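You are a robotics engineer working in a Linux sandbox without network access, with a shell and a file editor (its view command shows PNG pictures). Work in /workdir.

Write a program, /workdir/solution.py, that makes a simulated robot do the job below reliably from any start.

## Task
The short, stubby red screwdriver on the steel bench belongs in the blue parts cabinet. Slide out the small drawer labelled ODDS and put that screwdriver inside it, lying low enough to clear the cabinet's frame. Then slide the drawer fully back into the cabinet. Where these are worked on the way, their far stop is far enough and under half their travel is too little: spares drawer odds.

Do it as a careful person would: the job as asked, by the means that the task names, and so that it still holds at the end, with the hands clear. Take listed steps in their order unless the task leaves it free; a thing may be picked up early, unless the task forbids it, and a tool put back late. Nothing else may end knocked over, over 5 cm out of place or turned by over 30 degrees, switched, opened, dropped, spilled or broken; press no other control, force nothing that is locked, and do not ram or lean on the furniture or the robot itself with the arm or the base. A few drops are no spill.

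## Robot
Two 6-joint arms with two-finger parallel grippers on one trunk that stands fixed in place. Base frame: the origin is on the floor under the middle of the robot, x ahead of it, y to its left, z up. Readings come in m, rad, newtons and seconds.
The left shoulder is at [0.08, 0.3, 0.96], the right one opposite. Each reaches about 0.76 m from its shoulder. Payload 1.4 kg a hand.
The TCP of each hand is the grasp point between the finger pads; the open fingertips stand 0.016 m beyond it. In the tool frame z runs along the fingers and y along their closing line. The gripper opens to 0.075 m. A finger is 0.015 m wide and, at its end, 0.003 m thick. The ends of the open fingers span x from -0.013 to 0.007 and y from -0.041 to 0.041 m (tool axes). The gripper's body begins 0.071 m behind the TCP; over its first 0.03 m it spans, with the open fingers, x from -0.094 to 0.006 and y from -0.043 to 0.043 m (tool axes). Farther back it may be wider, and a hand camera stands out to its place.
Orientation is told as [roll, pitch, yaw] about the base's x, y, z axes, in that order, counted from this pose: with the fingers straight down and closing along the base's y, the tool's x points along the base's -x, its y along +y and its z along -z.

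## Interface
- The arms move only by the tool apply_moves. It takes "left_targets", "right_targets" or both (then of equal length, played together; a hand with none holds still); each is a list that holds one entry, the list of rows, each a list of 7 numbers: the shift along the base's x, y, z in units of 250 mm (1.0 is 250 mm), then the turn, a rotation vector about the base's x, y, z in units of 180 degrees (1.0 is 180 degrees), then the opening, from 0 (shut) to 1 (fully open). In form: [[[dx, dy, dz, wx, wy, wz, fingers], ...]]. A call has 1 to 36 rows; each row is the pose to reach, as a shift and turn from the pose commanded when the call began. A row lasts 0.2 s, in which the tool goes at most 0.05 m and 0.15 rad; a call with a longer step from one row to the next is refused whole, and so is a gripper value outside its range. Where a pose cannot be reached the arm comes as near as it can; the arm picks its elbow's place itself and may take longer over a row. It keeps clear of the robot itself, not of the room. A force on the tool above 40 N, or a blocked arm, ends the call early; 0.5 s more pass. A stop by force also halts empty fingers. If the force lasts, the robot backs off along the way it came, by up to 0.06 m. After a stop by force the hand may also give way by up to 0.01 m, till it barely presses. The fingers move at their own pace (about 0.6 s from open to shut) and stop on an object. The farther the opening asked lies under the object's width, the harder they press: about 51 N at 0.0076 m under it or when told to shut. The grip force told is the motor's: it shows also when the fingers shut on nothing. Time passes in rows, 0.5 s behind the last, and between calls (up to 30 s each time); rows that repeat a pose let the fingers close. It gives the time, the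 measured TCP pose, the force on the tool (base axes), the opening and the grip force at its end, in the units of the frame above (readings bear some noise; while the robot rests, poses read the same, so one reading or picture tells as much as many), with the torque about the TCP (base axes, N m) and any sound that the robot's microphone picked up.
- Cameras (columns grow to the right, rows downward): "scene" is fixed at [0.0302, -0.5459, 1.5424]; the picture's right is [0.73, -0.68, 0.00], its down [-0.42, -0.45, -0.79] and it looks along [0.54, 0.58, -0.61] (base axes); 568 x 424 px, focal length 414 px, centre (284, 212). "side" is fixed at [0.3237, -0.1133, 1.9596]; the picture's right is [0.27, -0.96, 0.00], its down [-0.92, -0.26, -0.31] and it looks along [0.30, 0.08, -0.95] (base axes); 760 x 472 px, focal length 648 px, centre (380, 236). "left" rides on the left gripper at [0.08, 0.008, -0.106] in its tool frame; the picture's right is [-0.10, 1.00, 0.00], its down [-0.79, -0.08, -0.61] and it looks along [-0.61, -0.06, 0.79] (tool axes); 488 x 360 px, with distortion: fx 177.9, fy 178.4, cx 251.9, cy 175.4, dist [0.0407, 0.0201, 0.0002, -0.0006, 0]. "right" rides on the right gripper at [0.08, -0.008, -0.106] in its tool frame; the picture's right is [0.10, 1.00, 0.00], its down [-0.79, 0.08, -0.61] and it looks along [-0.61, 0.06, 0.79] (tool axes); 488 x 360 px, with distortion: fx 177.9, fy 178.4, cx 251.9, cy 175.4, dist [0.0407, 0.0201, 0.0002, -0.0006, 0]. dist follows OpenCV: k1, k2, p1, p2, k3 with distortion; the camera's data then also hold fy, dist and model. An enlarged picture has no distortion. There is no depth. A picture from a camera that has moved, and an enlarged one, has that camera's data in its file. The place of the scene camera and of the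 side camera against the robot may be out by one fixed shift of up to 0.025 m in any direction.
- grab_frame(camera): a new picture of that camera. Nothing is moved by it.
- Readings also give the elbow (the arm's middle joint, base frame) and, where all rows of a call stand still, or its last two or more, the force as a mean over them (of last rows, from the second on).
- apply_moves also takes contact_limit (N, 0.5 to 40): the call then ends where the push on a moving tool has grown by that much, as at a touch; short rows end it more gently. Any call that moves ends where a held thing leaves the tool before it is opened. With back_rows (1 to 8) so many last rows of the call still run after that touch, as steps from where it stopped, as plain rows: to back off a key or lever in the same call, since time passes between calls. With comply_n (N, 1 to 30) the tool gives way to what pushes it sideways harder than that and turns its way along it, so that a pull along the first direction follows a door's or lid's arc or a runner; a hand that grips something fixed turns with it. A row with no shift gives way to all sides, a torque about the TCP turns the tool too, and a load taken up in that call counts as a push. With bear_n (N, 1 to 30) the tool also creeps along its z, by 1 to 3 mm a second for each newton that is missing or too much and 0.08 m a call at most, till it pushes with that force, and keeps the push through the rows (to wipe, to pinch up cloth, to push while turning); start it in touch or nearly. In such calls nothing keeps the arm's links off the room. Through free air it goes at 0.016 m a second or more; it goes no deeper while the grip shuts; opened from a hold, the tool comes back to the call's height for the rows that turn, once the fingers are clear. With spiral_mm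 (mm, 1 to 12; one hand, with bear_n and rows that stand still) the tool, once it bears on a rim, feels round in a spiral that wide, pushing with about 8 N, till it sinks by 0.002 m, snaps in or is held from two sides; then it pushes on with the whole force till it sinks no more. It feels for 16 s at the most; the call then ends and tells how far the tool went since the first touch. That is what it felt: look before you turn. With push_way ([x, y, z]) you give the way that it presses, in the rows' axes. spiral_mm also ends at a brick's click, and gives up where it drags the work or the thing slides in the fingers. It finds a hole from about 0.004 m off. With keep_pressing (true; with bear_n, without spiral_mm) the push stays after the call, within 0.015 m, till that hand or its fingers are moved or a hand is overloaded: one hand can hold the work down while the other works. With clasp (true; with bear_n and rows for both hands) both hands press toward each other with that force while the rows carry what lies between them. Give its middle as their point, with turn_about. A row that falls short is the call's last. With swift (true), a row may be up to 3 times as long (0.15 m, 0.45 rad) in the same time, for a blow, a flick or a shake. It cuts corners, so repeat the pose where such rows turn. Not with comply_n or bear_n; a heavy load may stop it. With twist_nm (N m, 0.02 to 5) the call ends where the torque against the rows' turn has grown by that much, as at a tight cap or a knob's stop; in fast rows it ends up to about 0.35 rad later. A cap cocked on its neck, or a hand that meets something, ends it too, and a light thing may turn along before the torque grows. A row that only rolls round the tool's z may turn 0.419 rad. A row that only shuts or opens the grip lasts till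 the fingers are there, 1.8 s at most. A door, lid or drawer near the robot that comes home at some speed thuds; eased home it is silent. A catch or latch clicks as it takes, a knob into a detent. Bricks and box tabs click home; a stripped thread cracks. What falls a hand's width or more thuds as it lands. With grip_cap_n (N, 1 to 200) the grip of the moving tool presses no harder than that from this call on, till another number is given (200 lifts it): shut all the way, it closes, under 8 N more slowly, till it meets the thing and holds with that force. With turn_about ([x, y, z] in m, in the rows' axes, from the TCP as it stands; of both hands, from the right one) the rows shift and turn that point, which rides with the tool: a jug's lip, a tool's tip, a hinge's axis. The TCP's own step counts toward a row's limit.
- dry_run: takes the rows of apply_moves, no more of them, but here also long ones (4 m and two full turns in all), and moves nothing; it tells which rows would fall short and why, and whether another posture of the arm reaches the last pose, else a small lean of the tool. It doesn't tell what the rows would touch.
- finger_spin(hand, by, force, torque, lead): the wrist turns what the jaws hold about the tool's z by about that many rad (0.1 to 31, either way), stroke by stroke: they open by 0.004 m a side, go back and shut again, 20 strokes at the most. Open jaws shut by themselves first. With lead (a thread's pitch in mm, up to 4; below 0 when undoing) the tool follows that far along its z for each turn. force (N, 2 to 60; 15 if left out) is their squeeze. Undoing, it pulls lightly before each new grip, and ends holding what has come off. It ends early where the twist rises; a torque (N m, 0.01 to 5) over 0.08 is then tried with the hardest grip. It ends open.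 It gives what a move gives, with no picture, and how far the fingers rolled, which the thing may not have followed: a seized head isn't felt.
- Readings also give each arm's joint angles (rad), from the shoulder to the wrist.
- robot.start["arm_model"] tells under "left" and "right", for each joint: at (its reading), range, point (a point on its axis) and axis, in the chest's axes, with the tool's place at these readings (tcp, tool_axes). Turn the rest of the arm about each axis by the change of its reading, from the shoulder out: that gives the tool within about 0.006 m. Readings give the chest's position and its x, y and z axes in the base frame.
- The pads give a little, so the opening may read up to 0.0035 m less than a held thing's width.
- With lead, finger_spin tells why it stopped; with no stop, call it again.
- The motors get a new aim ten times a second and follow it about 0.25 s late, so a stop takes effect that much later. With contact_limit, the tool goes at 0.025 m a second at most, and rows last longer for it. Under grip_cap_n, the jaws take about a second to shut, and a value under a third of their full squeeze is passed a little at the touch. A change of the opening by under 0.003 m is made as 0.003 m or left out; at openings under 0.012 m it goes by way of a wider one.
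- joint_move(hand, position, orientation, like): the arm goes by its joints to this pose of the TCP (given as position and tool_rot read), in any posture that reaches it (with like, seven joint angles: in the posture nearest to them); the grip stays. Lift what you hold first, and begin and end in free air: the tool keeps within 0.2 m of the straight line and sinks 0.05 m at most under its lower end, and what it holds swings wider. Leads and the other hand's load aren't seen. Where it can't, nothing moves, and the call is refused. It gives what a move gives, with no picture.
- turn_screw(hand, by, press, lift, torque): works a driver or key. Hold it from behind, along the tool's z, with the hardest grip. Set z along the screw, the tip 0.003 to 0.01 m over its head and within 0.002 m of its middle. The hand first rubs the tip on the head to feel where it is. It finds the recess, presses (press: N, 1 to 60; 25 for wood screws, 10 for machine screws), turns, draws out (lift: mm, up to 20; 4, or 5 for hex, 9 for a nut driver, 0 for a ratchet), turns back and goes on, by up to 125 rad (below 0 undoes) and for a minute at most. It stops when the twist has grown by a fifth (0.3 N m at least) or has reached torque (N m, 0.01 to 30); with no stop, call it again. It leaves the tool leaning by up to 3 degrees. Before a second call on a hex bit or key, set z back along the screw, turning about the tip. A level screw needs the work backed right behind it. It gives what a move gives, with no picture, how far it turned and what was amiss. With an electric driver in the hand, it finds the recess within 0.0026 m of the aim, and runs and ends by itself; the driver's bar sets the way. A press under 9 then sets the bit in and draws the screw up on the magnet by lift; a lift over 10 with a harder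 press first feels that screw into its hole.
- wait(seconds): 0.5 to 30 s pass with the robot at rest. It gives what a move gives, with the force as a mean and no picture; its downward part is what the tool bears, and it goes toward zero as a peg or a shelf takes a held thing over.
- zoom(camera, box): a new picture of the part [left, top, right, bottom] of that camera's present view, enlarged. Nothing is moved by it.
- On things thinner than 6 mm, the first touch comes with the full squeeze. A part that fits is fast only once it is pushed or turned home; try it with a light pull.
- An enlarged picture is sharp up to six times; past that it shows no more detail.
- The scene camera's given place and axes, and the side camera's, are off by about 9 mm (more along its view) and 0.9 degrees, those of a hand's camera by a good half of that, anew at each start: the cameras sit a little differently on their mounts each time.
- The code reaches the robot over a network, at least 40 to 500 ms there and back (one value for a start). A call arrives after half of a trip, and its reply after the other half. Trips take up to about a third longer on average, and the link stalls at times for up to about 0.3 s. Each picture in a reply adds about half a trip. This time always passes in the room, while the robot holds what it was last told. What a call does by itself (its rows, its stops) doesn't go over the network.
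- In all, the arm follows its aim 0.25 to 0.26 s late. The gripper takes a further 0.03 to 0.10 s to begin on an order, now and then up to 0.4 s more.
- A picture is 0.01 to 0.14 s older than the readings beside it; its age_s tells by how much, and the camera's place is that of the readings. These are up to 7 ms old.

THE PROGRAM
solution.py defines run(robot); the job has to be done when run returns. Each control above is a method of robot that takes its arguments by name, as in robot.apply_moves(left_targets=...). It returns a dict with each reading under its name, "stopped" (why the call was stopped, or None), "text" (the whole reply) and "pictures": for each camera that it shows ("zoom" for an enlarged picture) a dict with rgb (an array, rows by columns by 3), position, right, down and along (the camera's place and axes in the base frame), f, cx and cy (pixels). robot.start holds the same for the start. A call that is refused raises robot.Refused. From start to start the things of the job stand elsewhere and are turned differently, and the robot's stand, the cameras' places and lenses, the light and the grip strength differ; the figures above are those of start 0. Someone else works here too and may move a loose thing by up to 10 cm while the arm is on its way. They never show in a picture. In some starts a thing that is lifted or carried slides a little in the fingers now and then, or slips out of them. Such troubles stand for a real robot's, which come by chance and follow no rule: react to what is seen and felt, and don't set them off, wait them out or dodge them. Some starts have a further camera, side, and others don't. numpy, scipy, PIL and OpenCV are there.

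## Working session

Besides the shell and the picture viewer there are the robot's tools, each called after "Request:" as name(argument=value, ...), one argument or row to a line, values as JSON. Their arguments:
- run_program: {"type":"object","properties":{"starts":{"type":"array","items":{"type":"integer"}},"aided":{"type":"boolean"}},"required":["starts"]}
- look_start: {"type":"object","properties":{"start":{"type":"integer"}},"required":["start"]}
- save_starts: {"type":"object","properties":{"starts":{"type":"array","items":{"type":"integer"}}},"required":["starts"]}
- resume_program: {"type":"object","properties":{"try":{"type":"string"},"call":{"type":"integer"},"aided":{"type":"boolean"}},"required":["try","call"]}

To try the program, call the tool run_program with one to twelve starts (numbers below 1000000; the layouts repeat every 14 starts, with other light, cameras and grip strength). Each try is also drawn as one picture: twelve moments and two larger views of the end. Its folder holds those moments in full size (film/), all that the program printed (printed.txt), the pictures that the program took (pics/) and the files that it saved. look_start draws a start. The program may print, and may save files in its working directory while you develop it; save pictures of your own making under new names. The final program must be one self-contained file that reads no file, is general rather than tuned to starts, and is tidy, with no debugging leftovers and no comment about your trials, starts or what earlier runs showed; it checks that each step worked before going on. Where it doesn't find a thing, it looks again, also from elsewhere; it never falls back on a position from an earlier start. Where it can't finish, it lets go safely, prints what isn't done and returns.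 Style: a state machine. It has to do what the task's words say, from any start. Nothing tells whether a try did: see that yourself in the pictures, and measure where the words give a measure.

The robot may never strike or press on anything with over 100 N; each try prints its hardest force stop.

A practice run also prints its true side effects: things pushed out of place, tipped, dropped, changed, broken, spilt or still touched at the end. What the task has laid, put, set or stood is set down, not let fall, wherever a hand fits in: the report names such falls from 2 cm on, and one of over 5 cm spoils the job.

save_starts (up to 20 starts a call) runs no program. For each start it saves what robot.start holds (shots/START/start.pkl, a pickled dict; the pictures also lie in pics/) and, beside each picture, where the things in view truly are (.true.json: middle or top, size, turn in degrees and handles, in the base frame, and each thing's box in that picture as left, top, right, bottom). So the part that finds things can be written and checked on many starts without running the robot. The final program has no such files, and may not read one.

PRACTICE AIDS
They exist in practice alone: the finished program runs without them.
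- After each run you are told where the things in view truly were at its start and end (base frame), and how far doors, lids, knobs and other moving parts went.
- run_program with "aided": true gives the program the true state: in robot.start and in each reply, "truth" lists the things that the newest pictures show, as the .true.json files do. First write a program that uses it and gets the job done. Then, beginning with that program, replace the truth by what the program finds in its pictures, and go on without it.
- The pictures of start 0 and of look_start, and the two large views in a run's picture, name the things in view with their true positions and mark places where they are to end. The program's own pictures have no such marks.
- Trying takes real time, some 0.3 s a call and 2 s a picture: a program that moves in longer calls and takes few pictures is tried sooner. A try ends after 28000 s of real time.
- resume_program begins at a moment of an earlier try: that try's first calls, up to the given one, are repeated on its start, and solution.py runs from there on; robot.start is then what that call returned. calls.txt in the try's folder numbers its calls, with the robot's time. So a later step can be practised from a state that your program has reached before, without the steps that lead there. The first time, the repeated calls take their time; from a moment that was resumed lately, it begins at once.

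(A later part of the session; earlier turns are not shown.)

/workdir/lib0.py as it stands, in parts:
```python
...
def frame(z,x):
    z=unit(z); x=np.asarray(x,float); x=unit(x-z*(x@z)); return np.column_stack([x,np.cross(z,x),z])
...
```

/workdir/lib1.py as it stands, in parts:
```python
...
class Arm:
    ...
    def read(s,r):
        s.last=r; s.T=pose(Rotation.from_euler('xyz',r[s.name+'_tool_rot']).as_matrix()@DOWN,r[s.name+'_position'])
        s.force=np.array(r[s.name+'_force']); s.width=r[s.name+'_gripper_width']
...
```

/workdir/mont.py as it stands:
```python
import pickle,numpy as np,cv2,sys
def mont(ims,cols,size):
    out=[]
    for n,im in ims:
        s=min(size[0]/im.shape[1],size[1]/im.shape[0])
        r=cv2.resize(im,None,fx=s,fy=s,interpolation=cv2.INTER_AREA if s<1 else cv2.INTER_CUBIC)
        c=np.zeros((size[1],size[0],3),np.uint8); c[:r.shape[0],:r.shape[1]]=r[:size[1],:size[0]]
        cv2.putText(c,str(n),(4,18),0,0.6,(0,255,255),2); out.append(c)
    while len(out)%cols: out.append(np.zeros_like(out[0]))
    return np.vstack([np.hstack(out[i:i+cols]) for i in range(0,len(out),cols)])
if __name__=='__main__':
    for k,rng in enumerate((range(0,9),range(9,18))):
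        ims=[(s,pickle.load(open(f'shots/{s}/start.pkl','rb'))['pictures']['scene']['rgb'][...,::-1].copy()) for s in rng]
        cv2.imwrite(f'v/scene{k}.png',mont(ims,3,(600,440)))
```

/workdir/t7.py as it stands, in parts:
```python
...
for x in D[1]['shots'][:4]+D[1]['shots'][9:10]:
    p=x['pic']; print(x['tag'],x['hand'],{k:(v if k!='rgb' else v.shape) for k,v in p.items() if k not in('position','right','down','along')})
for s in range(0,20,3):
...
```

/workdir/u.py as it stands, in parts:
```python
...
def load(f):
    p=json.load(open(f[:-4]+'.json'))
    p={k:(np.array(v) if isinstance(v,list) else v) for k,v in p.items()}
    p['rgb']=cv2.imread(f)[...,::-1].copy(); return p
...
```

```bash
mkdir -p /workdir/src && cd /workdir/src && cat > p1.py <<'E'
"""Put the stubby red screwdriver into the drawer labelled ODDS, then shut the drawer.

The arms' readings are too coarse for this, so the hand cameras do the measuring: the fingertips
tell where a camera sits on its hand, and the drawer labels tell where it is in the room.

The drawer is near the end of the arms' reach, so the hand comes in almost level. To be set down
rather than dropped, the screwdriver is carried by its shaft with the handle hanging lower. If
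its shaft cannot be taken so, it is first turned on the bench by its handle.

Poses are 4x4 matrices. Unless said otherwise they are in the cabinet's frame: the origin is the
middle of the ODDS label with the drawer shut, x points into the cabinet, y left and z up.
"""
import itertools

import cv2
import numpy as np
from numpy.linalg import inv, norm
from scipy import ndimage
from scipy.optimize import least_squares, minimize
from scipy.spatial import cKDTree
from scipy.spatial.transform import Rotation


class Trouble(Exception):
    """A step did not work out; the message says which."""


# ------------------------------------------------------------------------------------ geometry

X, Y, Z = np.eye(3)
DOWN = np.diag([-1.0, 1.0, -1.0])


def rot(vector):
    return Rotation.from_rotvec(vector).as_matrix()


def rotvec(matrix):
    return Rotation.from_matrix(matrix).as_rotvec()


def about(axis, degrees):
    return rot(np.multiply.outer(np.radians(degrees), axis))


def unit(vector):
    return vector / norm(vector, axis=-1, keepdims=True)


def pose(rotation=np.eye(3), position=(0, 0, 0)):
    shape = np.broadcast_shapes(np.shape(rotation)[:-2], np.shape(position)[:-1])
    result = np.zeros(shape + (4, 4))
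    result[..., :3, :3], result[..., :3, 3], result[..., 3, 3] = rotation, position, 1
    return result


def move(frame, points):
    return np.asarray(points) @ np.swapaxes(frame[..., :3, :3], -1, -2) + frame[..., None, :3, 3]


def shifted(frame, shift):
    return pose(frame[..., :3, :3], frame[..., :3, 3] + shift)


def nudge(frame, change):
    """The frame turned about its own origin by change[:3] and shifted by change[3:6]."""
    return pose(rot(change[:3]) @ frame[:3, :3], frame[:3, 3] + change[3:6])


def offset(start, end):
    """The change that nudges start into end."""
    return np.r_[rotvec(end[:3, :3] @ start[:3, :3].T), end[:3, 3] - start[:3, 3]]


def aim(yaw, tilt, roll=0):
    """Tool axes with the fingers tilted from straight down toward yaw (all in degrees)."""
    return about(Z, yaw) @ about(-Y, tilt) @ DOWN @ about(Z, roll)


def heading(vector):
    return np.degrees(np.arctan2(vector[..., 1], vector[..., 0]))


def grid(*axes):
    """All combinations of the axes' values, one a row."""
    return np.stack(np.meshgrid(*axes, indexing='ij'), -1).reshape(-1, len(axes))


def corners(low, high):
    return grid(*zip(low, high))


# ---------------------------------------------------------------------- the arms and the hands

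SHOULDER = np.array([0.06, 0.3, 0.96])
UPPER_ARM, FOREARM, WRIST, HAND_LENGTH, HAND_OFFSET, AXIS_GAP = 0.264, 0.2523, 0.0743, 0.1656, 0.045, 0.02
JOINT_LOW = np.array([-1.7, -1.5, 0.0, -1.536, -1.536, -2.06])
JOINT_HIGH = np.array([1.7, 2.05, 2.8, 1.297 + 0.239, 1.536, 2.06])
ELBOW_CRANK = 0.239
WIDEST = 0.075

# A finger in the tool's frame: at each z its thickness and the x of its sloping back.
FINGER_Z = np.array([-0.071, -0.053, -0.043, -0.035, -0.03, -0.02, -0.01, 0.0, 0.008, 0.016])
FINGER_THICKNESS = np.array([23, 23, 19.5, 17, 15.2, 11.1, 7.1, 5.2, 3.8, 2.4]) / 1000
FINGER_BACK = np.array([-94, -94, -94, -65, -50, -34.4, -27.9, -21.5, -15.6, -8.2]) / 1000
FINGER_FRONT = 0.006
PALM = ((-0.094, -0.052, -0.1), (0.008, 0.052, -0.058))


def joints_for(tool, side):
    """Joint angles for tool poses in the base frame, and the reach (m) that is left over."""
    across, along = tool[..., :3, 0], tool[..., :3, 2]
    wrist = tool[..., :3, 3] - HAND_LENGTH * along - HAND_OFFSET * across - SHOULDER * [1, side, 1]
    out = unit(wrist * [1, 1, 0])
    normal = np.cross(Z, out)
    swivel = np.sum(along * normal, -1)
    link = unit(along - normal * swivel[..., None])
    pivot = wrist - WRIST * link
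    radius, height = np.sum(pivot * out, -1) - AXIS_GAP, pivot[..., 2]
    span = np.hypot(radius, height)
    bend = np.arccos(np.clip((span**2 - UPPER_ARM**2 - FOREARM**2) / (2 * UPPER_ARM * FOREARM), -1, 1))
    lift = np.arctan2(radius, height) - np.arctan2(FOREARM * np.sin(bend), UPPER_ARM + FOREARM * np.cos(bend))
    pitch = np.arctan2(np.sum(link * out, -1), link[..., 2]) % (2 * np.pi)
    unrolled = np.cross(normal, link)
    roll = np.arctan2(np.sum(np.cross(unrolled, across) * along, -1), np.sum(unrolled * across, -1))
    angles = [np.radians(heading(out)), lift, bend, pitch - lift - bend - ELBOW_CRANK,
              np.arcsin(swivel.clip(-1, 1)), roll]
    return np.stack(angles, -1), UPPER_ARM + FOREARM - span


def tool_for(joints, side):
    """The tool's pose in the base frame at these joint angles."""
    turn, lift, bend, flex, swivel, roll = joints
    pitch = lift + bend + ELBOW_CRANK + flex
    links = ((UPPER_ARM, lift), (FOREARM, lift + bend), (WRIST, pitch))
    wrist = AXIS_GAP * X + sum(size * (np.sin(angle) * X + np.cos(angle) * Z) for size, angle in links)
    axes = rot(turn * Z) @ rot(pitch * Y) @ rot(-swivel * X) @ rot(roll * Z)
    return pose(axes, SHOULDER * [1, side, 1] + rot(turn * Z) @ wrist + axes @ [HAND_OFFSET, 0, HAND_LENGTH])


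def finger_slices(width, side, heights=FINGER_Z):
    """The four corners of one finger's cross-section at each of the heights."""
    thickness = np.interp(heights, FINGER_Z, FINGER_THICKNESS)
    back = np.interp(heights, FINGER_Z, FINGER_BACK)
    return np.array([corners((x, side * width / 2, z), (FINGER_FRONT, side * (width / 2 + t), z))[::2]
                     for x, t, z in zip(back, thickness, heights)])


def hand_solids(width):
    """The hand as convex pieces, each given by its corners in the tool's frame."""
    fingers = [finger_slices(width, side) for side in (1, -1)]
    return [corners(*PALM)] + [np.vstack(pair) for finger in fingers for pair in zip(finger, finger[1:])]
E
cat > p2.py <<'E'


# ------------------------------------------------------------------------------------ pictures

class View:
    """One picture with its camera's data. Hidden parts of `grey` are NaN."""

    def __init__(self, picture):
        self.rgb = picture['rgb'].astype(np.float32)
        self.grey = cv2.cvtColor(self.rgb, cv2.COLOR_RGB2GRAY)
        axes = np.column_stack([picture['right'], picture['down'], picture['along']])
        self.told_pose = pose(rot(rotvec(axes)), picture['position'])
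        self.focal = np.array([picture['f'], picture.get('fy', picture['f'])])
        self.centre = np.array([picture['cx'], picture['cy']]) - 0.5
        self.radial = picture.get('dist', (0, 0))[:2]
        self.size = np.array(self.grey.shape[::-1])

    def pixels(self, points, camera):
        local = (np.asarray(points) - camera[:3, 3]) @ camera[:3, :3]
        depth = local[..., 2:]
        flat = np.where(depth > 1e-3, local[..., :2] / np.maximum(depth, 1e-3), 5.0).clip(-5, 5)
        square = np.sum(flat**2, -1, keepdims=True)
        return flat * (1 + square * (self.radial[0] + square * self.radial[1])) * self.focal + self.centre

    def sample(self, image, points, camera):
        """The image's values where the points show; NaN outside the picture."""
        where = self.pixels(points, camera).astype(np.float32)
        values = cv2.remap(image, where.reshape(len(where), -1, 2), None, cv2.INTER_LINEAR,
                           borderValue=(np.nan,) * 3)
        return values.reshape(where.shape[:-1] + image.shape[2:])

    def covered(self, solids, camera):
        """The pixels on or near convex solids."""
        mask = np.zeros(self.grey.shape, np.uint8)
        for solid in solids:
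            ahead = solid[(solid - camera[:3, 3]) @ camera[:3, 2] > 0.005]
            if len(ahead) > 2:
                outline = cv2.convexHull(self.pixels(ahead, camera).clip(-5000, 5000).astype(np.int32))
                cv2.fillConvexPoly(mask, outline, 1)
        rim = int(self.focal[0] * 0.025) * 2 + 1
        return cv2.dilate(mask, np.ones((rim, rim), np.uint8)) > 0


def lookup(image, pixels):
    return ndimage.map_coordinates(image, [pixels[..., 1], pixels[..., 0]], order=1, cval=np.nan)


def finger_edges(width):
    """Points on the fingers' outlines as their own camera sees them, with steps out of and along them."""
    points, outward, along = [], [], []
    heights = np.linspace(-0.02, 0.014, 12)
    for side in (1, -1):
        slices = finger_slices(width, side, heights)
        for edge, way in ((slices[:, 3], side * Y), (slices[:, 0], -side * Y)):
            points += list(edge)
            outward += [way] * len(edge)
            along += list(unit(np.gradient(edge, axis=0)))
        points += [[FINGER_FRONT, side * (width / 2 + 0.0015), FINGER_Z[-1]]] * 2
        outward += [Z] * 2
        along += [Y] * 2
    return np.array(points), np.array(outward), np.array(along)


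def fit_mount(views, widths, told):
    """The camera's pose in the tool's frame, from two pictures that differ only in the opening."""
    logs = [np.log(cv2.GaussianBlur(view.grey, (0, 0), 1.0) + 8) for view in views]
    shifts = grid(*[np.arange(-0.021, 0.0211, 0.0015)] * 3)
    score = -np.sum(shifts**2, 1) / 0.05**2
    outlines = []
    for view, width, darkening in zip(views, widths, (logs[1] - logs[0], logs[0] - logs[1])):
        points, outward, along = finger_edges(width)
        here = view.pixels(points, told)
        normals = unit((view.pixels(points + along * 1e-4, told) - here)[:, ::-1] * [1, -1])
        normals *= np.sign(np.sum(normals * (view.pixels(points + outward * 1e-4, told) - here), 1))[:, None]
        outlines.append((view, points, normals))
        finger = cv2.GaussianBlur(np.clip(darkening / 0.4, 0, 1), (0, 0), 2.0)
        tried = view.pixels(points - shifts[:, None], told)
        score += np.nan_to_num(lookup(finger, tried - 4 * normals) - lookup(finger, tried + 4 * normals)).mean(1)
    change = np.r_[0, 0, 0, shifts[score.argmax()]]
    for span in (6, 4, 3):
        steps, matches = np.arange(-span - 3, span + 3.1, 0.25), []
        for view, points, normals in outlines:
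            lines = view.pixels(points, nudge(told, change))[:, None] + normals[:, None] * steps[:, None]
            rise = np.nan_to_num(ndimage.gaussian_filter1d(lookup(view.grey, lines), 3, order=1))[:, 12:-12]
            best = rise.argmax(1)
            good = (rise.max(1) > 1) & (best > 0) & (best < rise.shape[1] - 1)
            matches.append((view, points[good], normals[good], lines[good, best[good] + 12]))

        def misfit(trial):
            gaps = [np.sum((view.pixels(points, nudge(told, trial)) - seen) * normals, 1)
                    for view, points, normals, seen in matches]
            return np.r_[np.concatenate(gaps) / 0.5, np.tile(trial / np.repeat([0.015, 0.03], 3), 4)]

        fit = least_squares(misfit, change, loss='soft_l1', x_scale=0.001)
        change = fit.x
    share = np.sum(np.abs(fit.fun[:-24]) < 2.5) / sum(len(points) for _, points, _ in outlines)
    note('mount', np.degrees(change[:3]), change[3:] * 1000, share, score.max())  #DBG
    return nudge(told, change) if share > 0.6 else None


# --------------------------------------------------------------------------------- the cabinet

PITCH = np.array([0.1055, 0.075])         # from drawer to drawer, along y and z
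HALF_FRONT, RIM, UNDERSIDE = 0.049, 0.020, -0.040
HALF_LABEL = np.array([0.0352, 0.010])
WALL, FLOOR, SHELF = 0.003, -0.037, 0.031
TAB_LENGTH, HALF_TAB, TAB_HEIGHT = 0.025, 0.020, -0.0245
TRAVEL = 0.125
PLINTH = 0.048                            # from the bench to the lowest labels

# Places on a front's border and on its label's border: y, z and the outward direction.
FRONT_BORDER = np.array([(y, z, 0, np.sign(z)) for z in (RIM, UNDERSIDE) for y in (-0.04, -0.028, 0.028, 0.04)]
                        + [(s * HALF_FRONT, z, s, 0) for s in (1, -1) for z in (0.012, -0.018, -0.03)])
LABEL_BORDER = np.array([(y, s * HALF_LABEL[1], 0, s) for s in (1, -1) for y in np.linspace(-0.029, 0.029, 5)]
                        + [(s * HALF_LABEL[0], z, s, 0) for s in (1, -1) for z in (-0.004, 0, 0.004)])


def on_face(yz):
    return np.insert(yz, 0, 0, axis=-1)


def face_patch(half_width, half_height, step):
    """Points on the cabinet's face, laid out like an upright picture."""
    columns, rows = round(half_width / step), round(half_height / step)
    y, z = np.meshgrid(np.arange(columns, -columns - 1, -1) * step, np.arange(rows, -rows - 1, -1) * step)
    return np.stack([0 * y, y, z], -1)


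def reproject(points, old_camera, new_camera):
    """Where the rays to these points meet the face if the camera is really at new_camera."""
    rays = (points - old_camera[:3, 3]) @ old_camera[:3, :3] @ new_camera[:3, :3].T
    return new_camera[:3, 3] - rays * new_camera[0, 3] / rays[:, :1]


def find_fronts(view, camera):
    """The label centres of all that looks like a drawer front in the plane x = 0, with scores."""
    step = 0.002
    cell = face_patch(0.056, 0.046, step)
    y, z = np.abs(cell[..., 1]), cell[..., 2]
    template = np.where((y < HALF_FRONT) & (z < RIM) & (z > UNDERSIDE), 0.85, 0.15)
    template[(y < HALF_LABEL[0]) & (np.abs(z) < HALF_LABEL[1])] = 1
    template[(y < 0.026) & (np.abs(z) < 0.006)] = 0.68
    rows = z[:, 0] < SHELF
    template = cv2.GaussianBlur(template.astype(np.float32), (0, 0), 0.8)[rows]
    plane = face_patch(0.7, 0.4, step) + camera[:3, 3] * [0, 1, 1]
    image = view.sample(view.grey, plane, camera)
    score = cv2.matchTemplate(cv2.GaussianBlur(np.nan_to_num(image), (0, 0), 0.8), template, cv2.TM_CCOEFF_NORMED)
    hidden = cv2.matchTemplate(np.isnan(image).astype(np.float32), np.ones_like(template), cv2.TM_CCORR)
    score[hidden > 0.03 * template.size] = 0
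    peaks = np.nonzero((score == ndimage.maximum_filter(score, (51, 75))) & (score > 0.72))
    return plane[peaks] - cell[rows][0, 0], score[peaks]


def find_lattice(view, camera):
    """Finds the rows of drawers in a picture whose camera pose is given in the base frame.

    Returns the camera's pose in a frame centred on one of the labels, or None.
    """
    trials = [shifted(camera, -(camera[0, 3] + distance) * X) for distance in 0.2 * 1.07**np.arange(19)]
    found = [find_fronts(view, trial) for trial in trials]
    best = np.argmax([np.sum(scores - 0.7) for _, scores in found])
    points = found[best][0]
    if len(points) < 5:
        return None
    anchor = points[norm(points - np.median(points, 0), axis=1).argmin()]
    camera, points, change = shifted(trials[best], -anchor), points - anchor, np.zeros(6)

    def places(trial):
        return reproject(points, camera, nudge(camera, trial))[:, 1:]

    for radius, slack in ((0.15, 0.025), (0.25, 0.02), (0.4, 0.015), (1, 0.015), (1, 0.008)):
        cells = np.round(places(change) / PITCH) * PITCH
        use = (norm(points, axis=1) < radius) & (norm(places(change) - cells, axis=1) < slack)
        change = least_squares(lambda trial: np.r_[(places(trial) - cells)[use].ravel() / 0.002, trial / 0.1],
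                               change, loss='soft_l1').x
    return nudge(camera, change) if use.sum() >= 5 else None


def seen_cells(view, camera):
    """Column and row numbers of the drawer fronts that the picture shows."""
    places = find_fronts(view, camera)[0][:, 1:]
    cells = np.round(places / PITCH)
    return cells[np.abs(places - cells * PITCH).max(1) < 0.006]


def border_points(view, camera, centres, border, span, contrast):
    """Searches across expected light-to-dark borders: where expected, their normals, where seen."""
    expected = (centres[:, None] + on_face(border[:, :2])).reshape(-1, 3)
    normals = np.tile(on_face(border[:, 2:]), (len(centres), 1))
    step = max(0.00025, span / 25)
    steps = np.arange(-12 - round(span / step), 13 + round(span / step)) * step
    strips = (expected[:, None, None] + normals[:, None, None] * steps[:, None, None]
              + np.cross(X, normals)[:, None, None] * np.linspace(-0.0055, 0.0055, 9)[:, None])
    profile = np.log(np.sort(view.sample(view.grey, strips, camera), 2)[..., 5:].mean(2) + 5)
    fall = -ndimage.gaussian_filter1d(profile, 2.5, order=1)[:, 12:-12]
    drop = profile[:, 5:-19] - profile[:, 19:-5]
    peak = (fall > np.roll(fall, 1, 1)) & (fall >= np.roll(fall, -1, 1))
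    peak &= (drop > contrast[0]) & (drop < contrast[1])
    peak[:, [0, -1]] = False
    seen = expected + normals * steps[12 + np.where(peak, fall, 0).argmax(1), None]
    return [values[peak.any(1)] for values in (expected, normals, seen)]


def fit_camera(view, guess, centres):
    """The camera's pose from the borders of fronts and labels, with its covariance; or None."""
    change, camera = np.zeros(8), guess
    for border, span, contrast, noise in ((FRONT_BORDER, 0.022, (0.35, 9), 0.004),
                                          (FRONT_BORDER, 0.012, (0.35, 9), 0.003),
                                          (LABEL_BORDER, 0.006, (0.05, 0.5), 0.0012),
                                          (LABEL_BORDER, 0.003, (0.05, 0.5), 0.0006),
                                          (LABEL_BORDER, 0.002, (0.05, 0.5), 0.0004)):
        expected, normals, seen = border_points(view, camera, centres, border, span, contrast)
        if len(expected) < 20:
            return None

        def misfit(trial):
            gaps = np.sum((reproject(seen, camera, nudge(guess, trial)) - expected) * normals, 1)
            gaps -= np.abs(normals[:, 1:]) @ trial[6:]      # blur widens what is light
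            return np.r_[gaps / noise, np.tile(trial / np.repeat([0.03, 0.008, noise], [3, 3, 2]) / 3, 9)]

        fit = least_squares(misfit, np.r_[change[:6], 0, 0], loss='cauchy', x_scale=0.001)
        change, camera = fit.x, nudge(guess, fit.x)
    share = np.mean(np.abs(fit.fun[:len(expected)]) < 2)
    note('  fit', len(expected), share, np.degrees(change[:3]), change[3:6] * 1000)  #DBG
    if share < 0.65:
        return None
    return camera, inv(fit.jac.T @ fit.jac)[:6, :6]
E
cat > dbg.py <<'E'
import pickle as _pk
np.set_printoptions(precision=2, suppress=True, linewidth=170)
def note(*a):
    print(*[round(float(x), 3) if isinstance(x, (float, np.floating)) else x for x in a])
E
cat > ../dev.py <<'E'
import os,glob,pickle
_d=os.path.dirname(os.path.abspath(__file__))
for _f in sorted(glob.glob(_d+'/src/p?.py'))+[_d+'/src/dbg.py']:
    exec(compile(open(_f).read(),_f,'exec'))
from mont import mont
E
cd .. && cat > t8.py <<'E'
from dev import *
import time
S=[0,1,2,5,6,8,9,12]; he=pickle.load(open('he.pkl','rb')); ims=[]
for s in S:
    d=pickle.load(open(f'runs/004_start{s}/data.pkl','rb'))
    for h in('left','right'):
        x=[x for x in d['shots'] if x['tag']=='cab' and x['hand']==h][0]; z=[x for x in d['shots'] if x['tag']=='cabz' and x['hand']==h][0]
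        v=View(x['pic']); vz=View(z['pic']); m=nudge(inv(x['T'])@v.told_pose,he[f'{s}{h[0]}'])
        for w in(v,vz): w.grey[w.covered(hand_solids(x['w']),m)]=np.nan
        t=time.time(); cam=find_lattice(v,v.told_pose); t=time.time()-t
        c=seen_cells(v,cam); print(s,h,round(t,1),len(c),c.min(0),c.max(0),(v.told_pose@inv(cam))[:3,3])
        cam=fit_camera(vz,cam,on_face(c*PITCH))[0]
        q,r=joints_for(x['T'],1 if h=='left' else -1); assert abs(tool_for(q,1 if h=='left' else -1)-x['T']).max()<1e-6
        if h=='right':
            o=d['H']+[.018,0,.025]; k=np.round(move(cam@inv(v.told_pose),[o])[0,1:]/PITCH); k=np.array([c[:,0].min(),c[:,1].min()+1])
            ims.append((s,np.nan_to_num(vz.sample(vz.rgb,face_patch(.04,.0125,.0002)+on_face(k*PITCH),cam)).astype(np.uint8)[...,::-1].copy()))
cv2.imwrite('v/a.png',mont(ims,4,(401,126)))
E
python3 t8.py
```

```text
0 left 0.7 17 [-3. -1.] [2. 3.] [0.75 0.15 0.98]
  fit 252 0.96 [-0.01 -0.52 -0.13] [-1.52  1.68 -2.84]
0 right 0.7 22 [-3. -2.] [2. 2.] [0.75 0.13 1.06]
  fit 161 0.994 [ 0.06 -0.32 -0.27] [-1.6   1.77 -1.36]
1 left 0.6 13 [-4. -1.] [1. 2.] [0.75 0.44 1.03]
  fit 102 1.0 [-0.   -0.16 -0.35] [-0.4   2.51  0.11]
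1 right 0.6 14 [-2. -1.] [1. 3.] [0.76 0.23 1.03]
  fit 63 1.0 [-0.03 -0.06 -0.08] [-1.36 -0.39  1.46]
2 left 0.6 20 [-3. -1.] [2. 3.] [0.76 0.32 1.  ]
  fit 181 0.983 [ 0.05 -0.14 -0.15] [ 0.12  0.81 -0.09]
2 right 0.6 14 [-2. -1.] [1. 3.] [0.74 0.24 1.01]
  fit 58 1.0 [ 0.25 -0.14  0.31] [ 0.32 -3.92 -0.59]
5 left 0.6 15 [-2. -1.] [3. 2.] [0.8  0.08 1.01]
  fit 227 0.965 [-0.03 -0.54 -0.47] [-0.68  4.27 -3.71]
5 right 0.6 19 [-3. -1.] [2. 3.] [0.79 0.2  0.98]
  fit 125 1.0 [ 0.09 -0.28  0.09] [ 0.28 -1.23 -1.81]
6 left 0.6 16 [-2. -1.] [3. 3.] [0.81 0.13 1.01]
  fit 209 0.962 [ 0.01 -0.23 -0.14] [ 0.33  1.72 -0.45]
6 right 0.6 15 [-3. -1.] [1. 3.] [0.8  0.23 0.99]
  fit 96 0.938 [0.13 0.06 0.01] [ 0.88 -0.92  1.23]
8 left 0.6 13 [-3. -1.] [2. 2.] [0.8  0.19 0.99]
  fit 194 0.964 [-0.11 -0.53 -0.58] [-0.85  5.49 -3.47]
8 right 0.7 18 [-4. -1.] [1. 3.] [0.84 0.29 1.06]
  fit 127 1.0 [ 0.08 -0.29  0.02] [-0.25 -0.46 -1.46]
9 left 0.6 20 [-3. -1.] [2. 3.] [0.75 0.33 1.  ]
  fit 164 0.988 [ 0.05 -0.04 -0.27] [0.12 1.62 0.53]
9 right 0.6 15 [-2. -1.] [1. 3.] [0.75 0.23 1.  ]
  fit 63 1.0 [ 0.17 -0.22  0.17] [ 0.82 -1.17 -1.59]
12 left 0.6 19 [-2. -1.] [3. 3.] [0.81 0.08 0.98]
  fit 293 0.925 [-0.05 -0.14 -0.23] [0.55 1.72 0.18]
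12 right 0.6 20 [-3. -1.] [2. 3.] [0.8  0.19 1.  ]
  fit 132 1.0 [ 0.15 -0.28  0.  ] [ 0.09 -0.3  -1.43]
```

View /workdir/v/a.png

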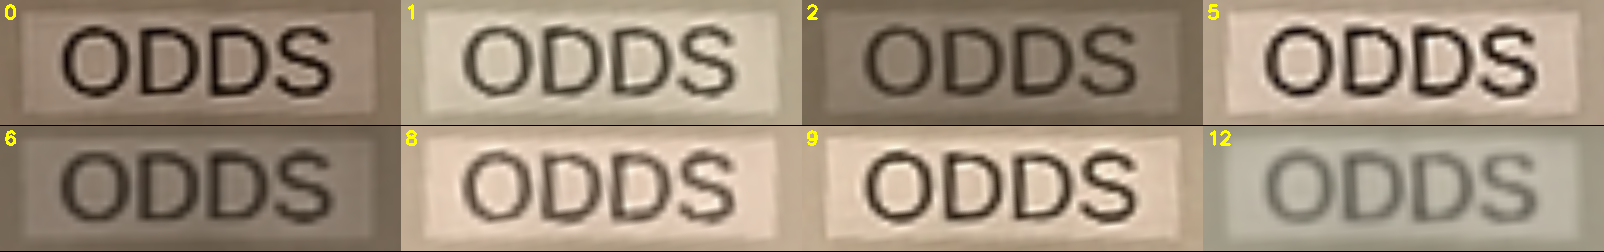

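```bash
cd /workdir && cat > t9.py <<'E'
from dev import *
he=pickle.load(open('he.pkl','rb')); ims=[]
for s,h in((8,'right'),(9,'right')):
    d=pickle.load(open(f'runs/004_start{s}/data.pkl','rb'))
    x=[x for x in d['shots'] if x['tag']=='cab' and x['hand']==h][0]; z=[x for x in d['shots'] if x['tag']=='cabz' and x['hand']==h][0]
    v=View(x['pic']); vz=View(z['pic']); m=nudge(inv(x['T'])@v.told_pose,he[f'{s}{h[0]}'])
    for w in(v,vz): w.grey[w.covered(hand_solids(x['w']),m)]=np.nan
    cam=find_lattice(v,v.told_pose); c=seen_cells(v,cam); cam=fit_camera(vz,cam,on_face(c*PITCH))[0]
    k=np.array([c[:,0].min()+1,c[:,1].min()+1]); st=.0004
    im=np.nan_to_num(vz.sample(vz.rgb,face_patch(.17,.12,st)+on_face(k*PITCH),cam)).astype(np.uint8)[...,::-1].copy()
    for i in(-1,0,1):
        for j in(-1,0,1):
            p=np.array([425,300])+np.array([i,j])*PITCH/st
            cv2.rectangle(im,tuple(np.int32(p-HALF_LABEL/st)),tuple(np.int32(p+HALF_LABEL/st)),(0,255,0),1)
    ims.append((s,im))
cv2.imwrite('v/a.png',mont(ims,2,(851,601)))
E
python3 t9.py
```

```text
  fit 127 1.0 [ 0.08 -0.29  0.02] [-0.25 -0.46 -1.46]
  fit 63 1.0 [ 0.17 -0.22  0.17] [ 0.82 -1.17 -1.59]
```

View /workdir/v/a.png

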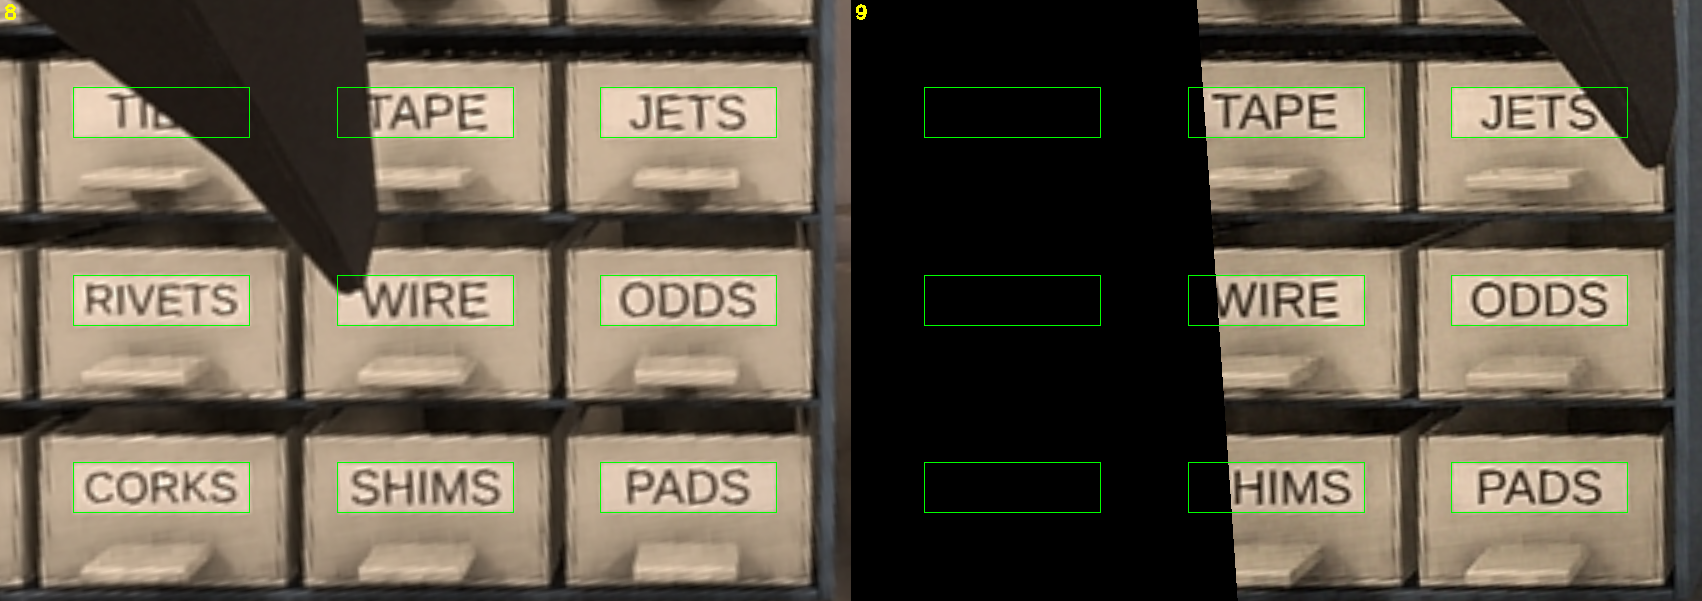

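```bash
cd /workdir/src && cat >> p2.py <<'E'


def odds_likeness(view, camera, centre):
    """How well the worst of a label's four letters matches O, D, D, S (1 is perfect)."""
    step = 0.0005
    image = view.sample(view.grey, face_patch(0.033, 0.011, step) + centre, camera)
    if np.isnan(image).any():
        return -1.0
    turn = np.linspace(-np.pi / 2, 1.5 * np.pi, 25)
    ring = np.c_[6.1 * np.cos(turn), 6.2 * np.sin(turn)]
    letter_d = np.vstack([ring[:13], [(-4, 6.2), (-4, -6.2), (0, -6.2)]])
    half_s = np.array([(4.7, -3.3), (3.3, -5.6), (0, -6.3), (-3.1, -5.6), (-4.4, -3.2), (-3.1, -1.0)])
    strokes = [ring + (-20.8, 0), letter_d + (-7, 0), letter_d + (6.7, 0), np.vstack([half_s, -half_s[::-1]]) + (20.7, 0)]
    ink = np.zeros((180, 610), np.uint8)
    cv2.polylines(ink, [np.int32(stroke * 10 + (305, 90)) for stroke in strokes], False, 255, 14)
    ink = cv2.GaussianBlur(cv2.resize(ink, (122, 36), interpolation=cv2.INTER_AREA).astype(np.float32), (0, 0), 1.3)
    spare = image.shape[1] - ink.shape[1]
    letters = [cv2.matchTemplate(-image[:, start:end + spare], ink[:, start:end], cv2.TM_CCOEFF_NORMED)
               for start, end in ((0, 35), (35, 62), (62, 90), (90, 122))]
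    return float(np.min(letters, 0).max())


def drawer_opening(view, camera):
    """How far out the picture shows the ODDS label, or None if it does not show it."""
    trials = np.arange(-0.005, TRAVEL + 0.015, 0.003)
    likeness = [odds_likeness(view, camera, -out * X) for out in trials]
    if max(likeness) < READABLE:
        return None
    out = trials[np.argmax(likeness)]
    for span in (0.005, 0.002):
        expected, normals, seen = border_points(view, camera, -out * X[None], LABEL_BORDER, span, (0.05, 0.5))
        if len(expected) < 6:
            return None
        rays = seen - camera[:3, 3]

        def misfit(trial):
            hits = camera[:3, 3] - rays * (camera[0, 3] + trial[0]) / rays[:, :1]
            return np.sum((hits - expected) * normals, 1) / 0.0004

        out = least_squares(misfit, [out], loss='soft_l1', x_scale=0.001).x[0]
    return out
E
sed -i 's/^PLINTH = .*/&\nREADABLE = 0.62                           # least likeness at which a label counts as read/' p2.py
cat > p3.py <<'E'


# ----------------------------------------------------------------------------- the screwdriver
# Its frame: the origin is on the axis at the butt, x points to the tip and z up.

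LENGTH, AXIS_HEIGHT, BALANCE = 0.095, 0.0165, 0.03
HANDLE_WIDTH, SHAFT_WIDTH = 0.036, 0.006
# From butt to tip: distance and half width (mm), squareness, then redness and darkness up to the next.
PROFILE = np.array([(0, 7.5, 0.6, 1, 1), (1.5, 12, 1, 1, 1), (5, 15, 1, 0, 1), (10, 17, 1, 0, 1),
                    (17, 17.6, 1, 0, 1), (26, 16.6, 0.9, 0, 1), (36, 13.6, 0.6, 0, 1), (42, 12, 0.3, 1, 1),
                    (45, 12.2, 0.2, 1, 1), (49, 13.6, 0.2, 1, 1), (52.4, 11, 0.2, 1, 1), (52.5, 2.7, 0, 0, 0.3),
                    (80, 2.7, 0, 0, 1.5), (91, 2.7, 0, 0, 1.5), (95, 0.7, 0, 0, 0)])


def screwdriver_rings():
    turn = np.arange(16) * np.pi / 8
    distance, half_width, squareness = PROFILE.T[:3, :, None]
    radius = half_width * (1 + 0.1 * squareness * np.sin(2 * turn)**2)
    return np.stack([distance + 0 * turn, radius * np.cos(turn),
                     radius * np.sin(turn) * (1 - 0.07 * squareness)], -1) / 1000


RINGS = screwdriver_rings()


def lying(x, y, height, yaw):
    """The pose of a level screwdriver with its point of balance at x, y and height."""
    return pose(about(Z, yaw), np.stack(np.broadcast_arrays(x, y, height), -1)) @ pose(position=-BALANCE * X)


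def balance_point(place):
    return place[..., :3, 3] + BALANCE * place[..., :3, 0]


def redness(rgb):
    red, green, blue = np.moveaxis(rgb, -1, 0)
    return np.clip((red - green - 1.5 * np.maximum(green - blue, 0)) / (red + green + 15), 0, 0.45)


class CloseUp:
    """The part of a picture around a point, to be compared with drawings of the screwdriver.

    Only fine detail is compared, which leaves out shadows and the blurred mirror image in the bench.
    """

    def __init__(self, view, camera, centre, step, half):
        along = unit(centre - camera[:3, 3])
        right = unit(np.cross(camera[:3, 1], along))
        self.camera = pose(np.column_stack([right, np.cross(along, right), along]), camera[:3, 3])
        self.focal, self.half = norm(centre - camera[:3, 3]) / step, half
        rows, columns = np.mgrid[-half:half + 1, -half:half + 1]
        self.rays = np.stack([columns, rows, np.full_like(rows, 1) * self.focal], -1) @ self.camera[:3, :3].T
        points = camera[:3, 3] + self.rays * step
        rgb = view.sample(view.rgb, points, camera)
        self.open = np.isfinite(view.sample(view.grey, points, camera))
        self.layers = np.nan_to_num(np.stack([redness(rgb), -np.log(rgb[..., 1] + 10)], -1))

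    def detail(self, layers, blur):
        weight = self.open[..., None].astype(np.float32).repeat(2, -1)
        fine, coarse = [cv2.GaussianBlur(layers * weight, (0, 0), sigma)
                        / (cv2.GaussianBlur(weight, (0, 0), sigma) + 1e-3) for sigma in (blur, 2.5 * blur)]
        return (fine - coarse) * weight

    def drawing(self, place):
        rings = move(inv(self.camera) @ place, RINGS)
        pixels = np.int32((rings[..., :2] / rings[..., 2:].clip(0.01) * self.focal + self.half) * 16)
        image = np.zeros(self.layers.shape, np.float32)
        for k in np.argsort(-norm((rings[1:] + rings[:-1]).mean(1), axis=1)):
            cv2.fillConvexPoly(image, cv2.convexHull(pixels[k:k + 2].reshape(-1, 2)), PROFILE[k, 3:].tolist(), shift=4)
        return image

    def search(self, places):
        """The best of some poses about the centre, each tried at all shifts: its index and the ray to it."""
        seen, rim = self.detail(self.layers, 2.0), self.half // 3
        results = []
        for place in places:
            drawn = cv2.GaussianBlur(self.drawing(place), (0, 0), 2.0)
            drawn = (drawn - cv2.GaussianBlur(drawn, (0, 0), 4.6))[rim:-rim, rim:-rim]
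            results.append(sum(cv2.matchTemplate(seen[..., k], drawn[..., k], cv2.TM_CCORR)
                               / (norm(drawn[..., k]) * norm(seen[..., k]) + 1e-6) for k in (0, 1)))
        best, row, column = np.unravel_index(np.argmax(results), np.shape(results))
        return best, self.rays[row + self.half - rim, column + self.half - rim]

    def refine(self, place_for, steps, blurs=(3.0, 1.2)):
        """Fits place_for(values), from zero on: gives the pose and its match (1 is perfect)."""
        values = np.zeros(len(steps))
        for blur in blurs:
            near = cv2.dilate(self.drawing(place_for(values * steps))[..., 1], np.ones((25, 25))) > 0
            seen = self.detail(self.layers, blur)[near]
            seen /= norm(seen, axis=0) + 1e-6

            def misfit(trial):
                drawn = self.detail(self.drawing(place_for(trial * steps)), blur)
                return -np.mean(np.sum(seen * drawn[near], 0) / (norm(drawn, axis=(0, 1)) + 1e-6))

            simplex = values + np.vstack([np.zeros(len(steps)), np.eye(len(steps)) * blur / 3])
            fit = minimize(misfit, values, method='Nelder-Mead',
                           options={'initial_simplex': simplex, 'xatol': 0.04, 'fatol': 1e-3, 'maxfev': 200})
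            values = fit.x
        return place_for(values * steps), -fit.fun


def at_height(camera, rays, height):
    return camera[:3, 3] + rays * (height - camera[2, 3]) / rays[..., 2:]


def red_spots(view, camera, height):
    """Where the picture's reddest spots would lie at this height, the strongest first."""
    red = redness(cv2.GaussianBlur(view.rgb, (0, 0), 0.8))
    labels, count = ndimage.label((red > 0.25) & np.isfinite(view.grey))
    spots = []
    for index in np.argsort(-ndimage.sum(red, labels, np.arange(1, count + 1)))[:6] + 1:
        flat = (np.argwhere(labels == index).mean(0)[::-1] - view.centre) / view.focal
        ray = camera[:3, :3] @ np.r_[flat, 1]
        if ray[2] < -0.1 and np.sum(labels == index) > 5:
            spots.append(at_height(camera, ray, height))
    return spots


def fit_lying(view, camera, spot):
    """The screwdriver lying level near spot, whose z is that of its axis: its pose and the match."""
    yaws = np.arange(0, 360, 10)
    best, ray = CloseUp(view, camera, spot, 0.001, 100).search(lying(*spot, yaws))
    x, y, height = at_height(camera, ray, spot[2])
    close = CloseUp(view, camera, move(lying(x, y, height, yaws[best]), [0.04 * X])[0], 0.0007, 90)
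    return close.refine(lambda change: lying(x + change[0], y + change[1], height, yaws[best] + change[2]),
                        np.array([0.003, 0.003, 6]))
E
cd .. && cat > t10.py <<'E'
from dev import *
import time
note=lambda *a:None
import dev; dev.note=note
S=[0,1,2,5,6,8,9,12]; he=pickle.load(open('he.pkl','rb')); obs=pickle.load(open('obs.pkl','rb')); ims=[]
cells=np.array([(i,j) for i in range(6) for j in range(-1,4)]); SD=[]
for s in S:
    d=pickle.load(open(f'runs/004_start{s}/data.pkl','rb')); o=d['H']+[.018,0,.025]; cams={}
    for ob in obs:
        if ob[0]==s and ob[7][0]>25 and ob[7][1]>.7: cams[(ob[1],ob[4].round(4).tobytes())]=shifted(ob[6],-o)
    for x in d['shots']:
        k=(x['hand'],x['T'].round(4).tobytes())
        if k not in cams: continue
        cam=cams[k]; v=View(x['pic']); m=nudge(inv(x['T'])@v.told_pose,he[f"{s}{x['hand'][0]}"]); v.grey[v.covered(hand_solids(x['w']),m)]=np.nan
        if x['tag'] in('cabz','tabz','tab'):
            L=np.array([odds_likeness(v,cam,c) for c in on_face(cells*PITCH)]); print(s,x['hand'],x['tag'],round(L[1],2),np.delete(L,1).max().round(2),drawer_opening(v,cam))
        if x['tag'] in('bench','sdz'):
            t=time.time(); sp=red_spots(v,cam,.8965-1.003); tr=[t for t in x['truth'] if t['name'].startswith('stubby')]
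            if not sp: print(s,x['tag'],'nospot',len(tr)); continue
            P,sc=fit_lying(v,cam,sp[0]); c=move(P,[.0475*X])[0]+o
            print('   ',s,x['hand'],x['tag'],len(sp),round(sc,2),*(((c-tr[0]['centre'])*1000,round((heading(P[:3,0])-tr[0]['yaw']+180)%360-180,1)) if tr else ()),round(time.time()-t,1))
            if x['tag']=='sdz':
                SD.append((x['pic'],v.grey,cam,P))
                cu=CloseUp(v,cam,move(P,[.04*X])[0],.0007,90); im=v.sample(v.rgb,cam[:3,3]+cu.rays*.0007,cam); im=cv2.resize(np.nan_to_num(im)[...,::-1].astype(np.uint8),None,fx=2,fy=2); dr=cv2.resize(cu.drawing(P).sum(2),None,fx=2,fy=2,interpolation=0)
                im[(dr!=np.roll(dr,1,0))|(dr!=np.roll(dr,1,1))]=(0,255,0); ims.append((s,im))
pickle.dump(SD,open('sd.pkl','wb'))
cv2.imwrite('v/a.png',mont(ims[:15],5,(362,362)))
E
python3 t10.py
```

```text
    0 left bench 1 0.47 [-2.96  3.53  0.5 ] 0.6 0.3
0 left cabz -1.0 0.25 -0.0009163502127137339
0 right cabz 0.91 0.2 -0.0012507436537351248
    0 left sdz 1 0.47 [-0.43  3.82  0.5 ] -0.6 0.4
    0 left sdz 2 0.42 [-3.43  6.23  0.5 ] -0.9 0.4
0 right tab 0.89 0.24 0.00033026145895422075
0 right tab 0.92 0.22 -0.000333770455763246
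0 right tabz 0.88 0.2 -0.00012572927475988112
    1 left bench 1 0.38 [4.96 3.21 0.5 ] 7.4 0.3
1 left cabz -1.0 0.19 None
    1 right bench 2 0.34 [-0.95 -5.13  0.5 ] -12.9 0.3
1 right cabz 0.93 0.06 0.00017693292138449998
    1 left sdz 2 0.37 [-1.59  3.2   0.5 ] -1.8 0.4
    1 left sdz 3 0.36 [-0.67  3.84  0.5 ] 0.6 0.4
1 left tab 0.89 0.26 -0.00012543678111432633
1 left tab -1.0 0.21 None
1 left tabz -1.0 -1.0 None
    2 left bench 3 0.29 [-0.07 -1.8   0.5 ] -8.1 0.3
2 left cabz 0.88 0.17 -0.0007740317092930273
    2 right bench 1 0.38 [-1.24 -4.38  0.5 ] -11.0 0.4
2 right cabz 0.91 0.05 0.00018198203667041583
    2 left sdz 2 0.13 [-19.2   39.56   0.5 ] -177.9 0.4
    2 left sdz 2 0.28 [3.22 2.71 0.5 ] 9.1 0.4
2 left tab 0.87 0.26 0.000502197402627899
2 left tab 0.88 0.23 -0.0006841713364452545
2 left tabz 0.89 0.2 -8.084923715270268e-05
5 left cabz 0.87 0.19 5.202185839069004e-05
    5 right bench 1 0.53 [-2.62 -3.69  0.5 ] -4.2 0.3
5 right cabz 0.93 0.22 -0.0010502468210328475
    5 right sdz 2 0.45 [-6.51 -5.32  0.5 ] -5.9 0.4
    5 right sdz 1 0.37 [-7.17 -8.48  0.5 ] -7.9 0.4
5 right tab 0.92 0.25 -0.0009227460251204655
5 right tab 0.92 0.24 -0.0006190972322370289
5 right tabz 0.88 0.19 -0.00016956801616818383
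6 left cabz 0.89 0.27 -0.0006006096609202586
    6 right bench 3 0.21 [-192.8  -180.42    0.5 ] 150.8 0.4
6 right cabz 0.92 0.21 -0.0008918762300143275
    6 left sdz 2 0.35 [-3.3   3.59  0.5 ] -1.4 0.4
    6 left sdz 2 0.14 [-36.69   4.75  -0.5 ] 167.6 0.5
6 right tab 0.91 0.28 -0.00029560524791117737
6 right tab -1.0 0.24 None
6 right tabz -1.0 0.17 None
    8 left bench 2 0.4 [0.24 1.68 0.5 ] 4.6 0.4
8 left cabz 0.88 0.16 -5.5938801056937206e-05
8 right cabz 0.91 0.22 -0.0009219516836101333
    8 left sdz 2 0.37 [-1.7   2.38  0.5 ] 7.3 0.3
    8 left sdz 4 0.37 [-3.88  6.22  0.5 ] 9.8 0.3
8 right tab 0.9 0.29 -0.0002485346777407376
8 right tab -1.0 0.27 None
8 right tabz -1.0 -1.0 None
    9 left bench 1 0.35 [0.4  3.68 0.5 ] -9.8 0.4
9 left cabz 0.88 0.18 -0.00043691012153860865
    9 right bench 1 0.52 [ 0.19 -2.97  0.5 ] 2.0 0.3
9 right cabz 0.91 0.06 2.5563801722858432e-05
    9 left sdz 3 0.32 [-4.08  7.48  0.5 ] -10.4 0.4
    9 left sdz 4 0.36 [-8.81  9.62  0.5 ] -10.3 0.4
9 left tab 0.83 0.27 -0.0001515381796700909
9 left tab -1.0 0.25 None
9 left tabz -1.0 0.2 None
    12 left bench 1 0.47 [ 4.46 -0.6   0.5 ] -0.7 0.4
12 left cabz 0.9 0.23 -1.726706928876158e-05
    12 right bench 2 0.49 [ 0.63 -5.37  0.5 ] 8.1 0.4
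12 right cabz 0.9 0.25 -0.001372772965058349
    12 left sdz 1 0.46 [-2.6   3.95  0.5 ] -3.4 0.4
    12 left sdz 1 0.49 [-2.    5.53  0.5 ] -4.1 0.3
12 right tab 0.85 0.27 -5.030645150683447e-05
12 right tab -1.0 0.26 None
12 right tabz -1.0 -1.0 None
```

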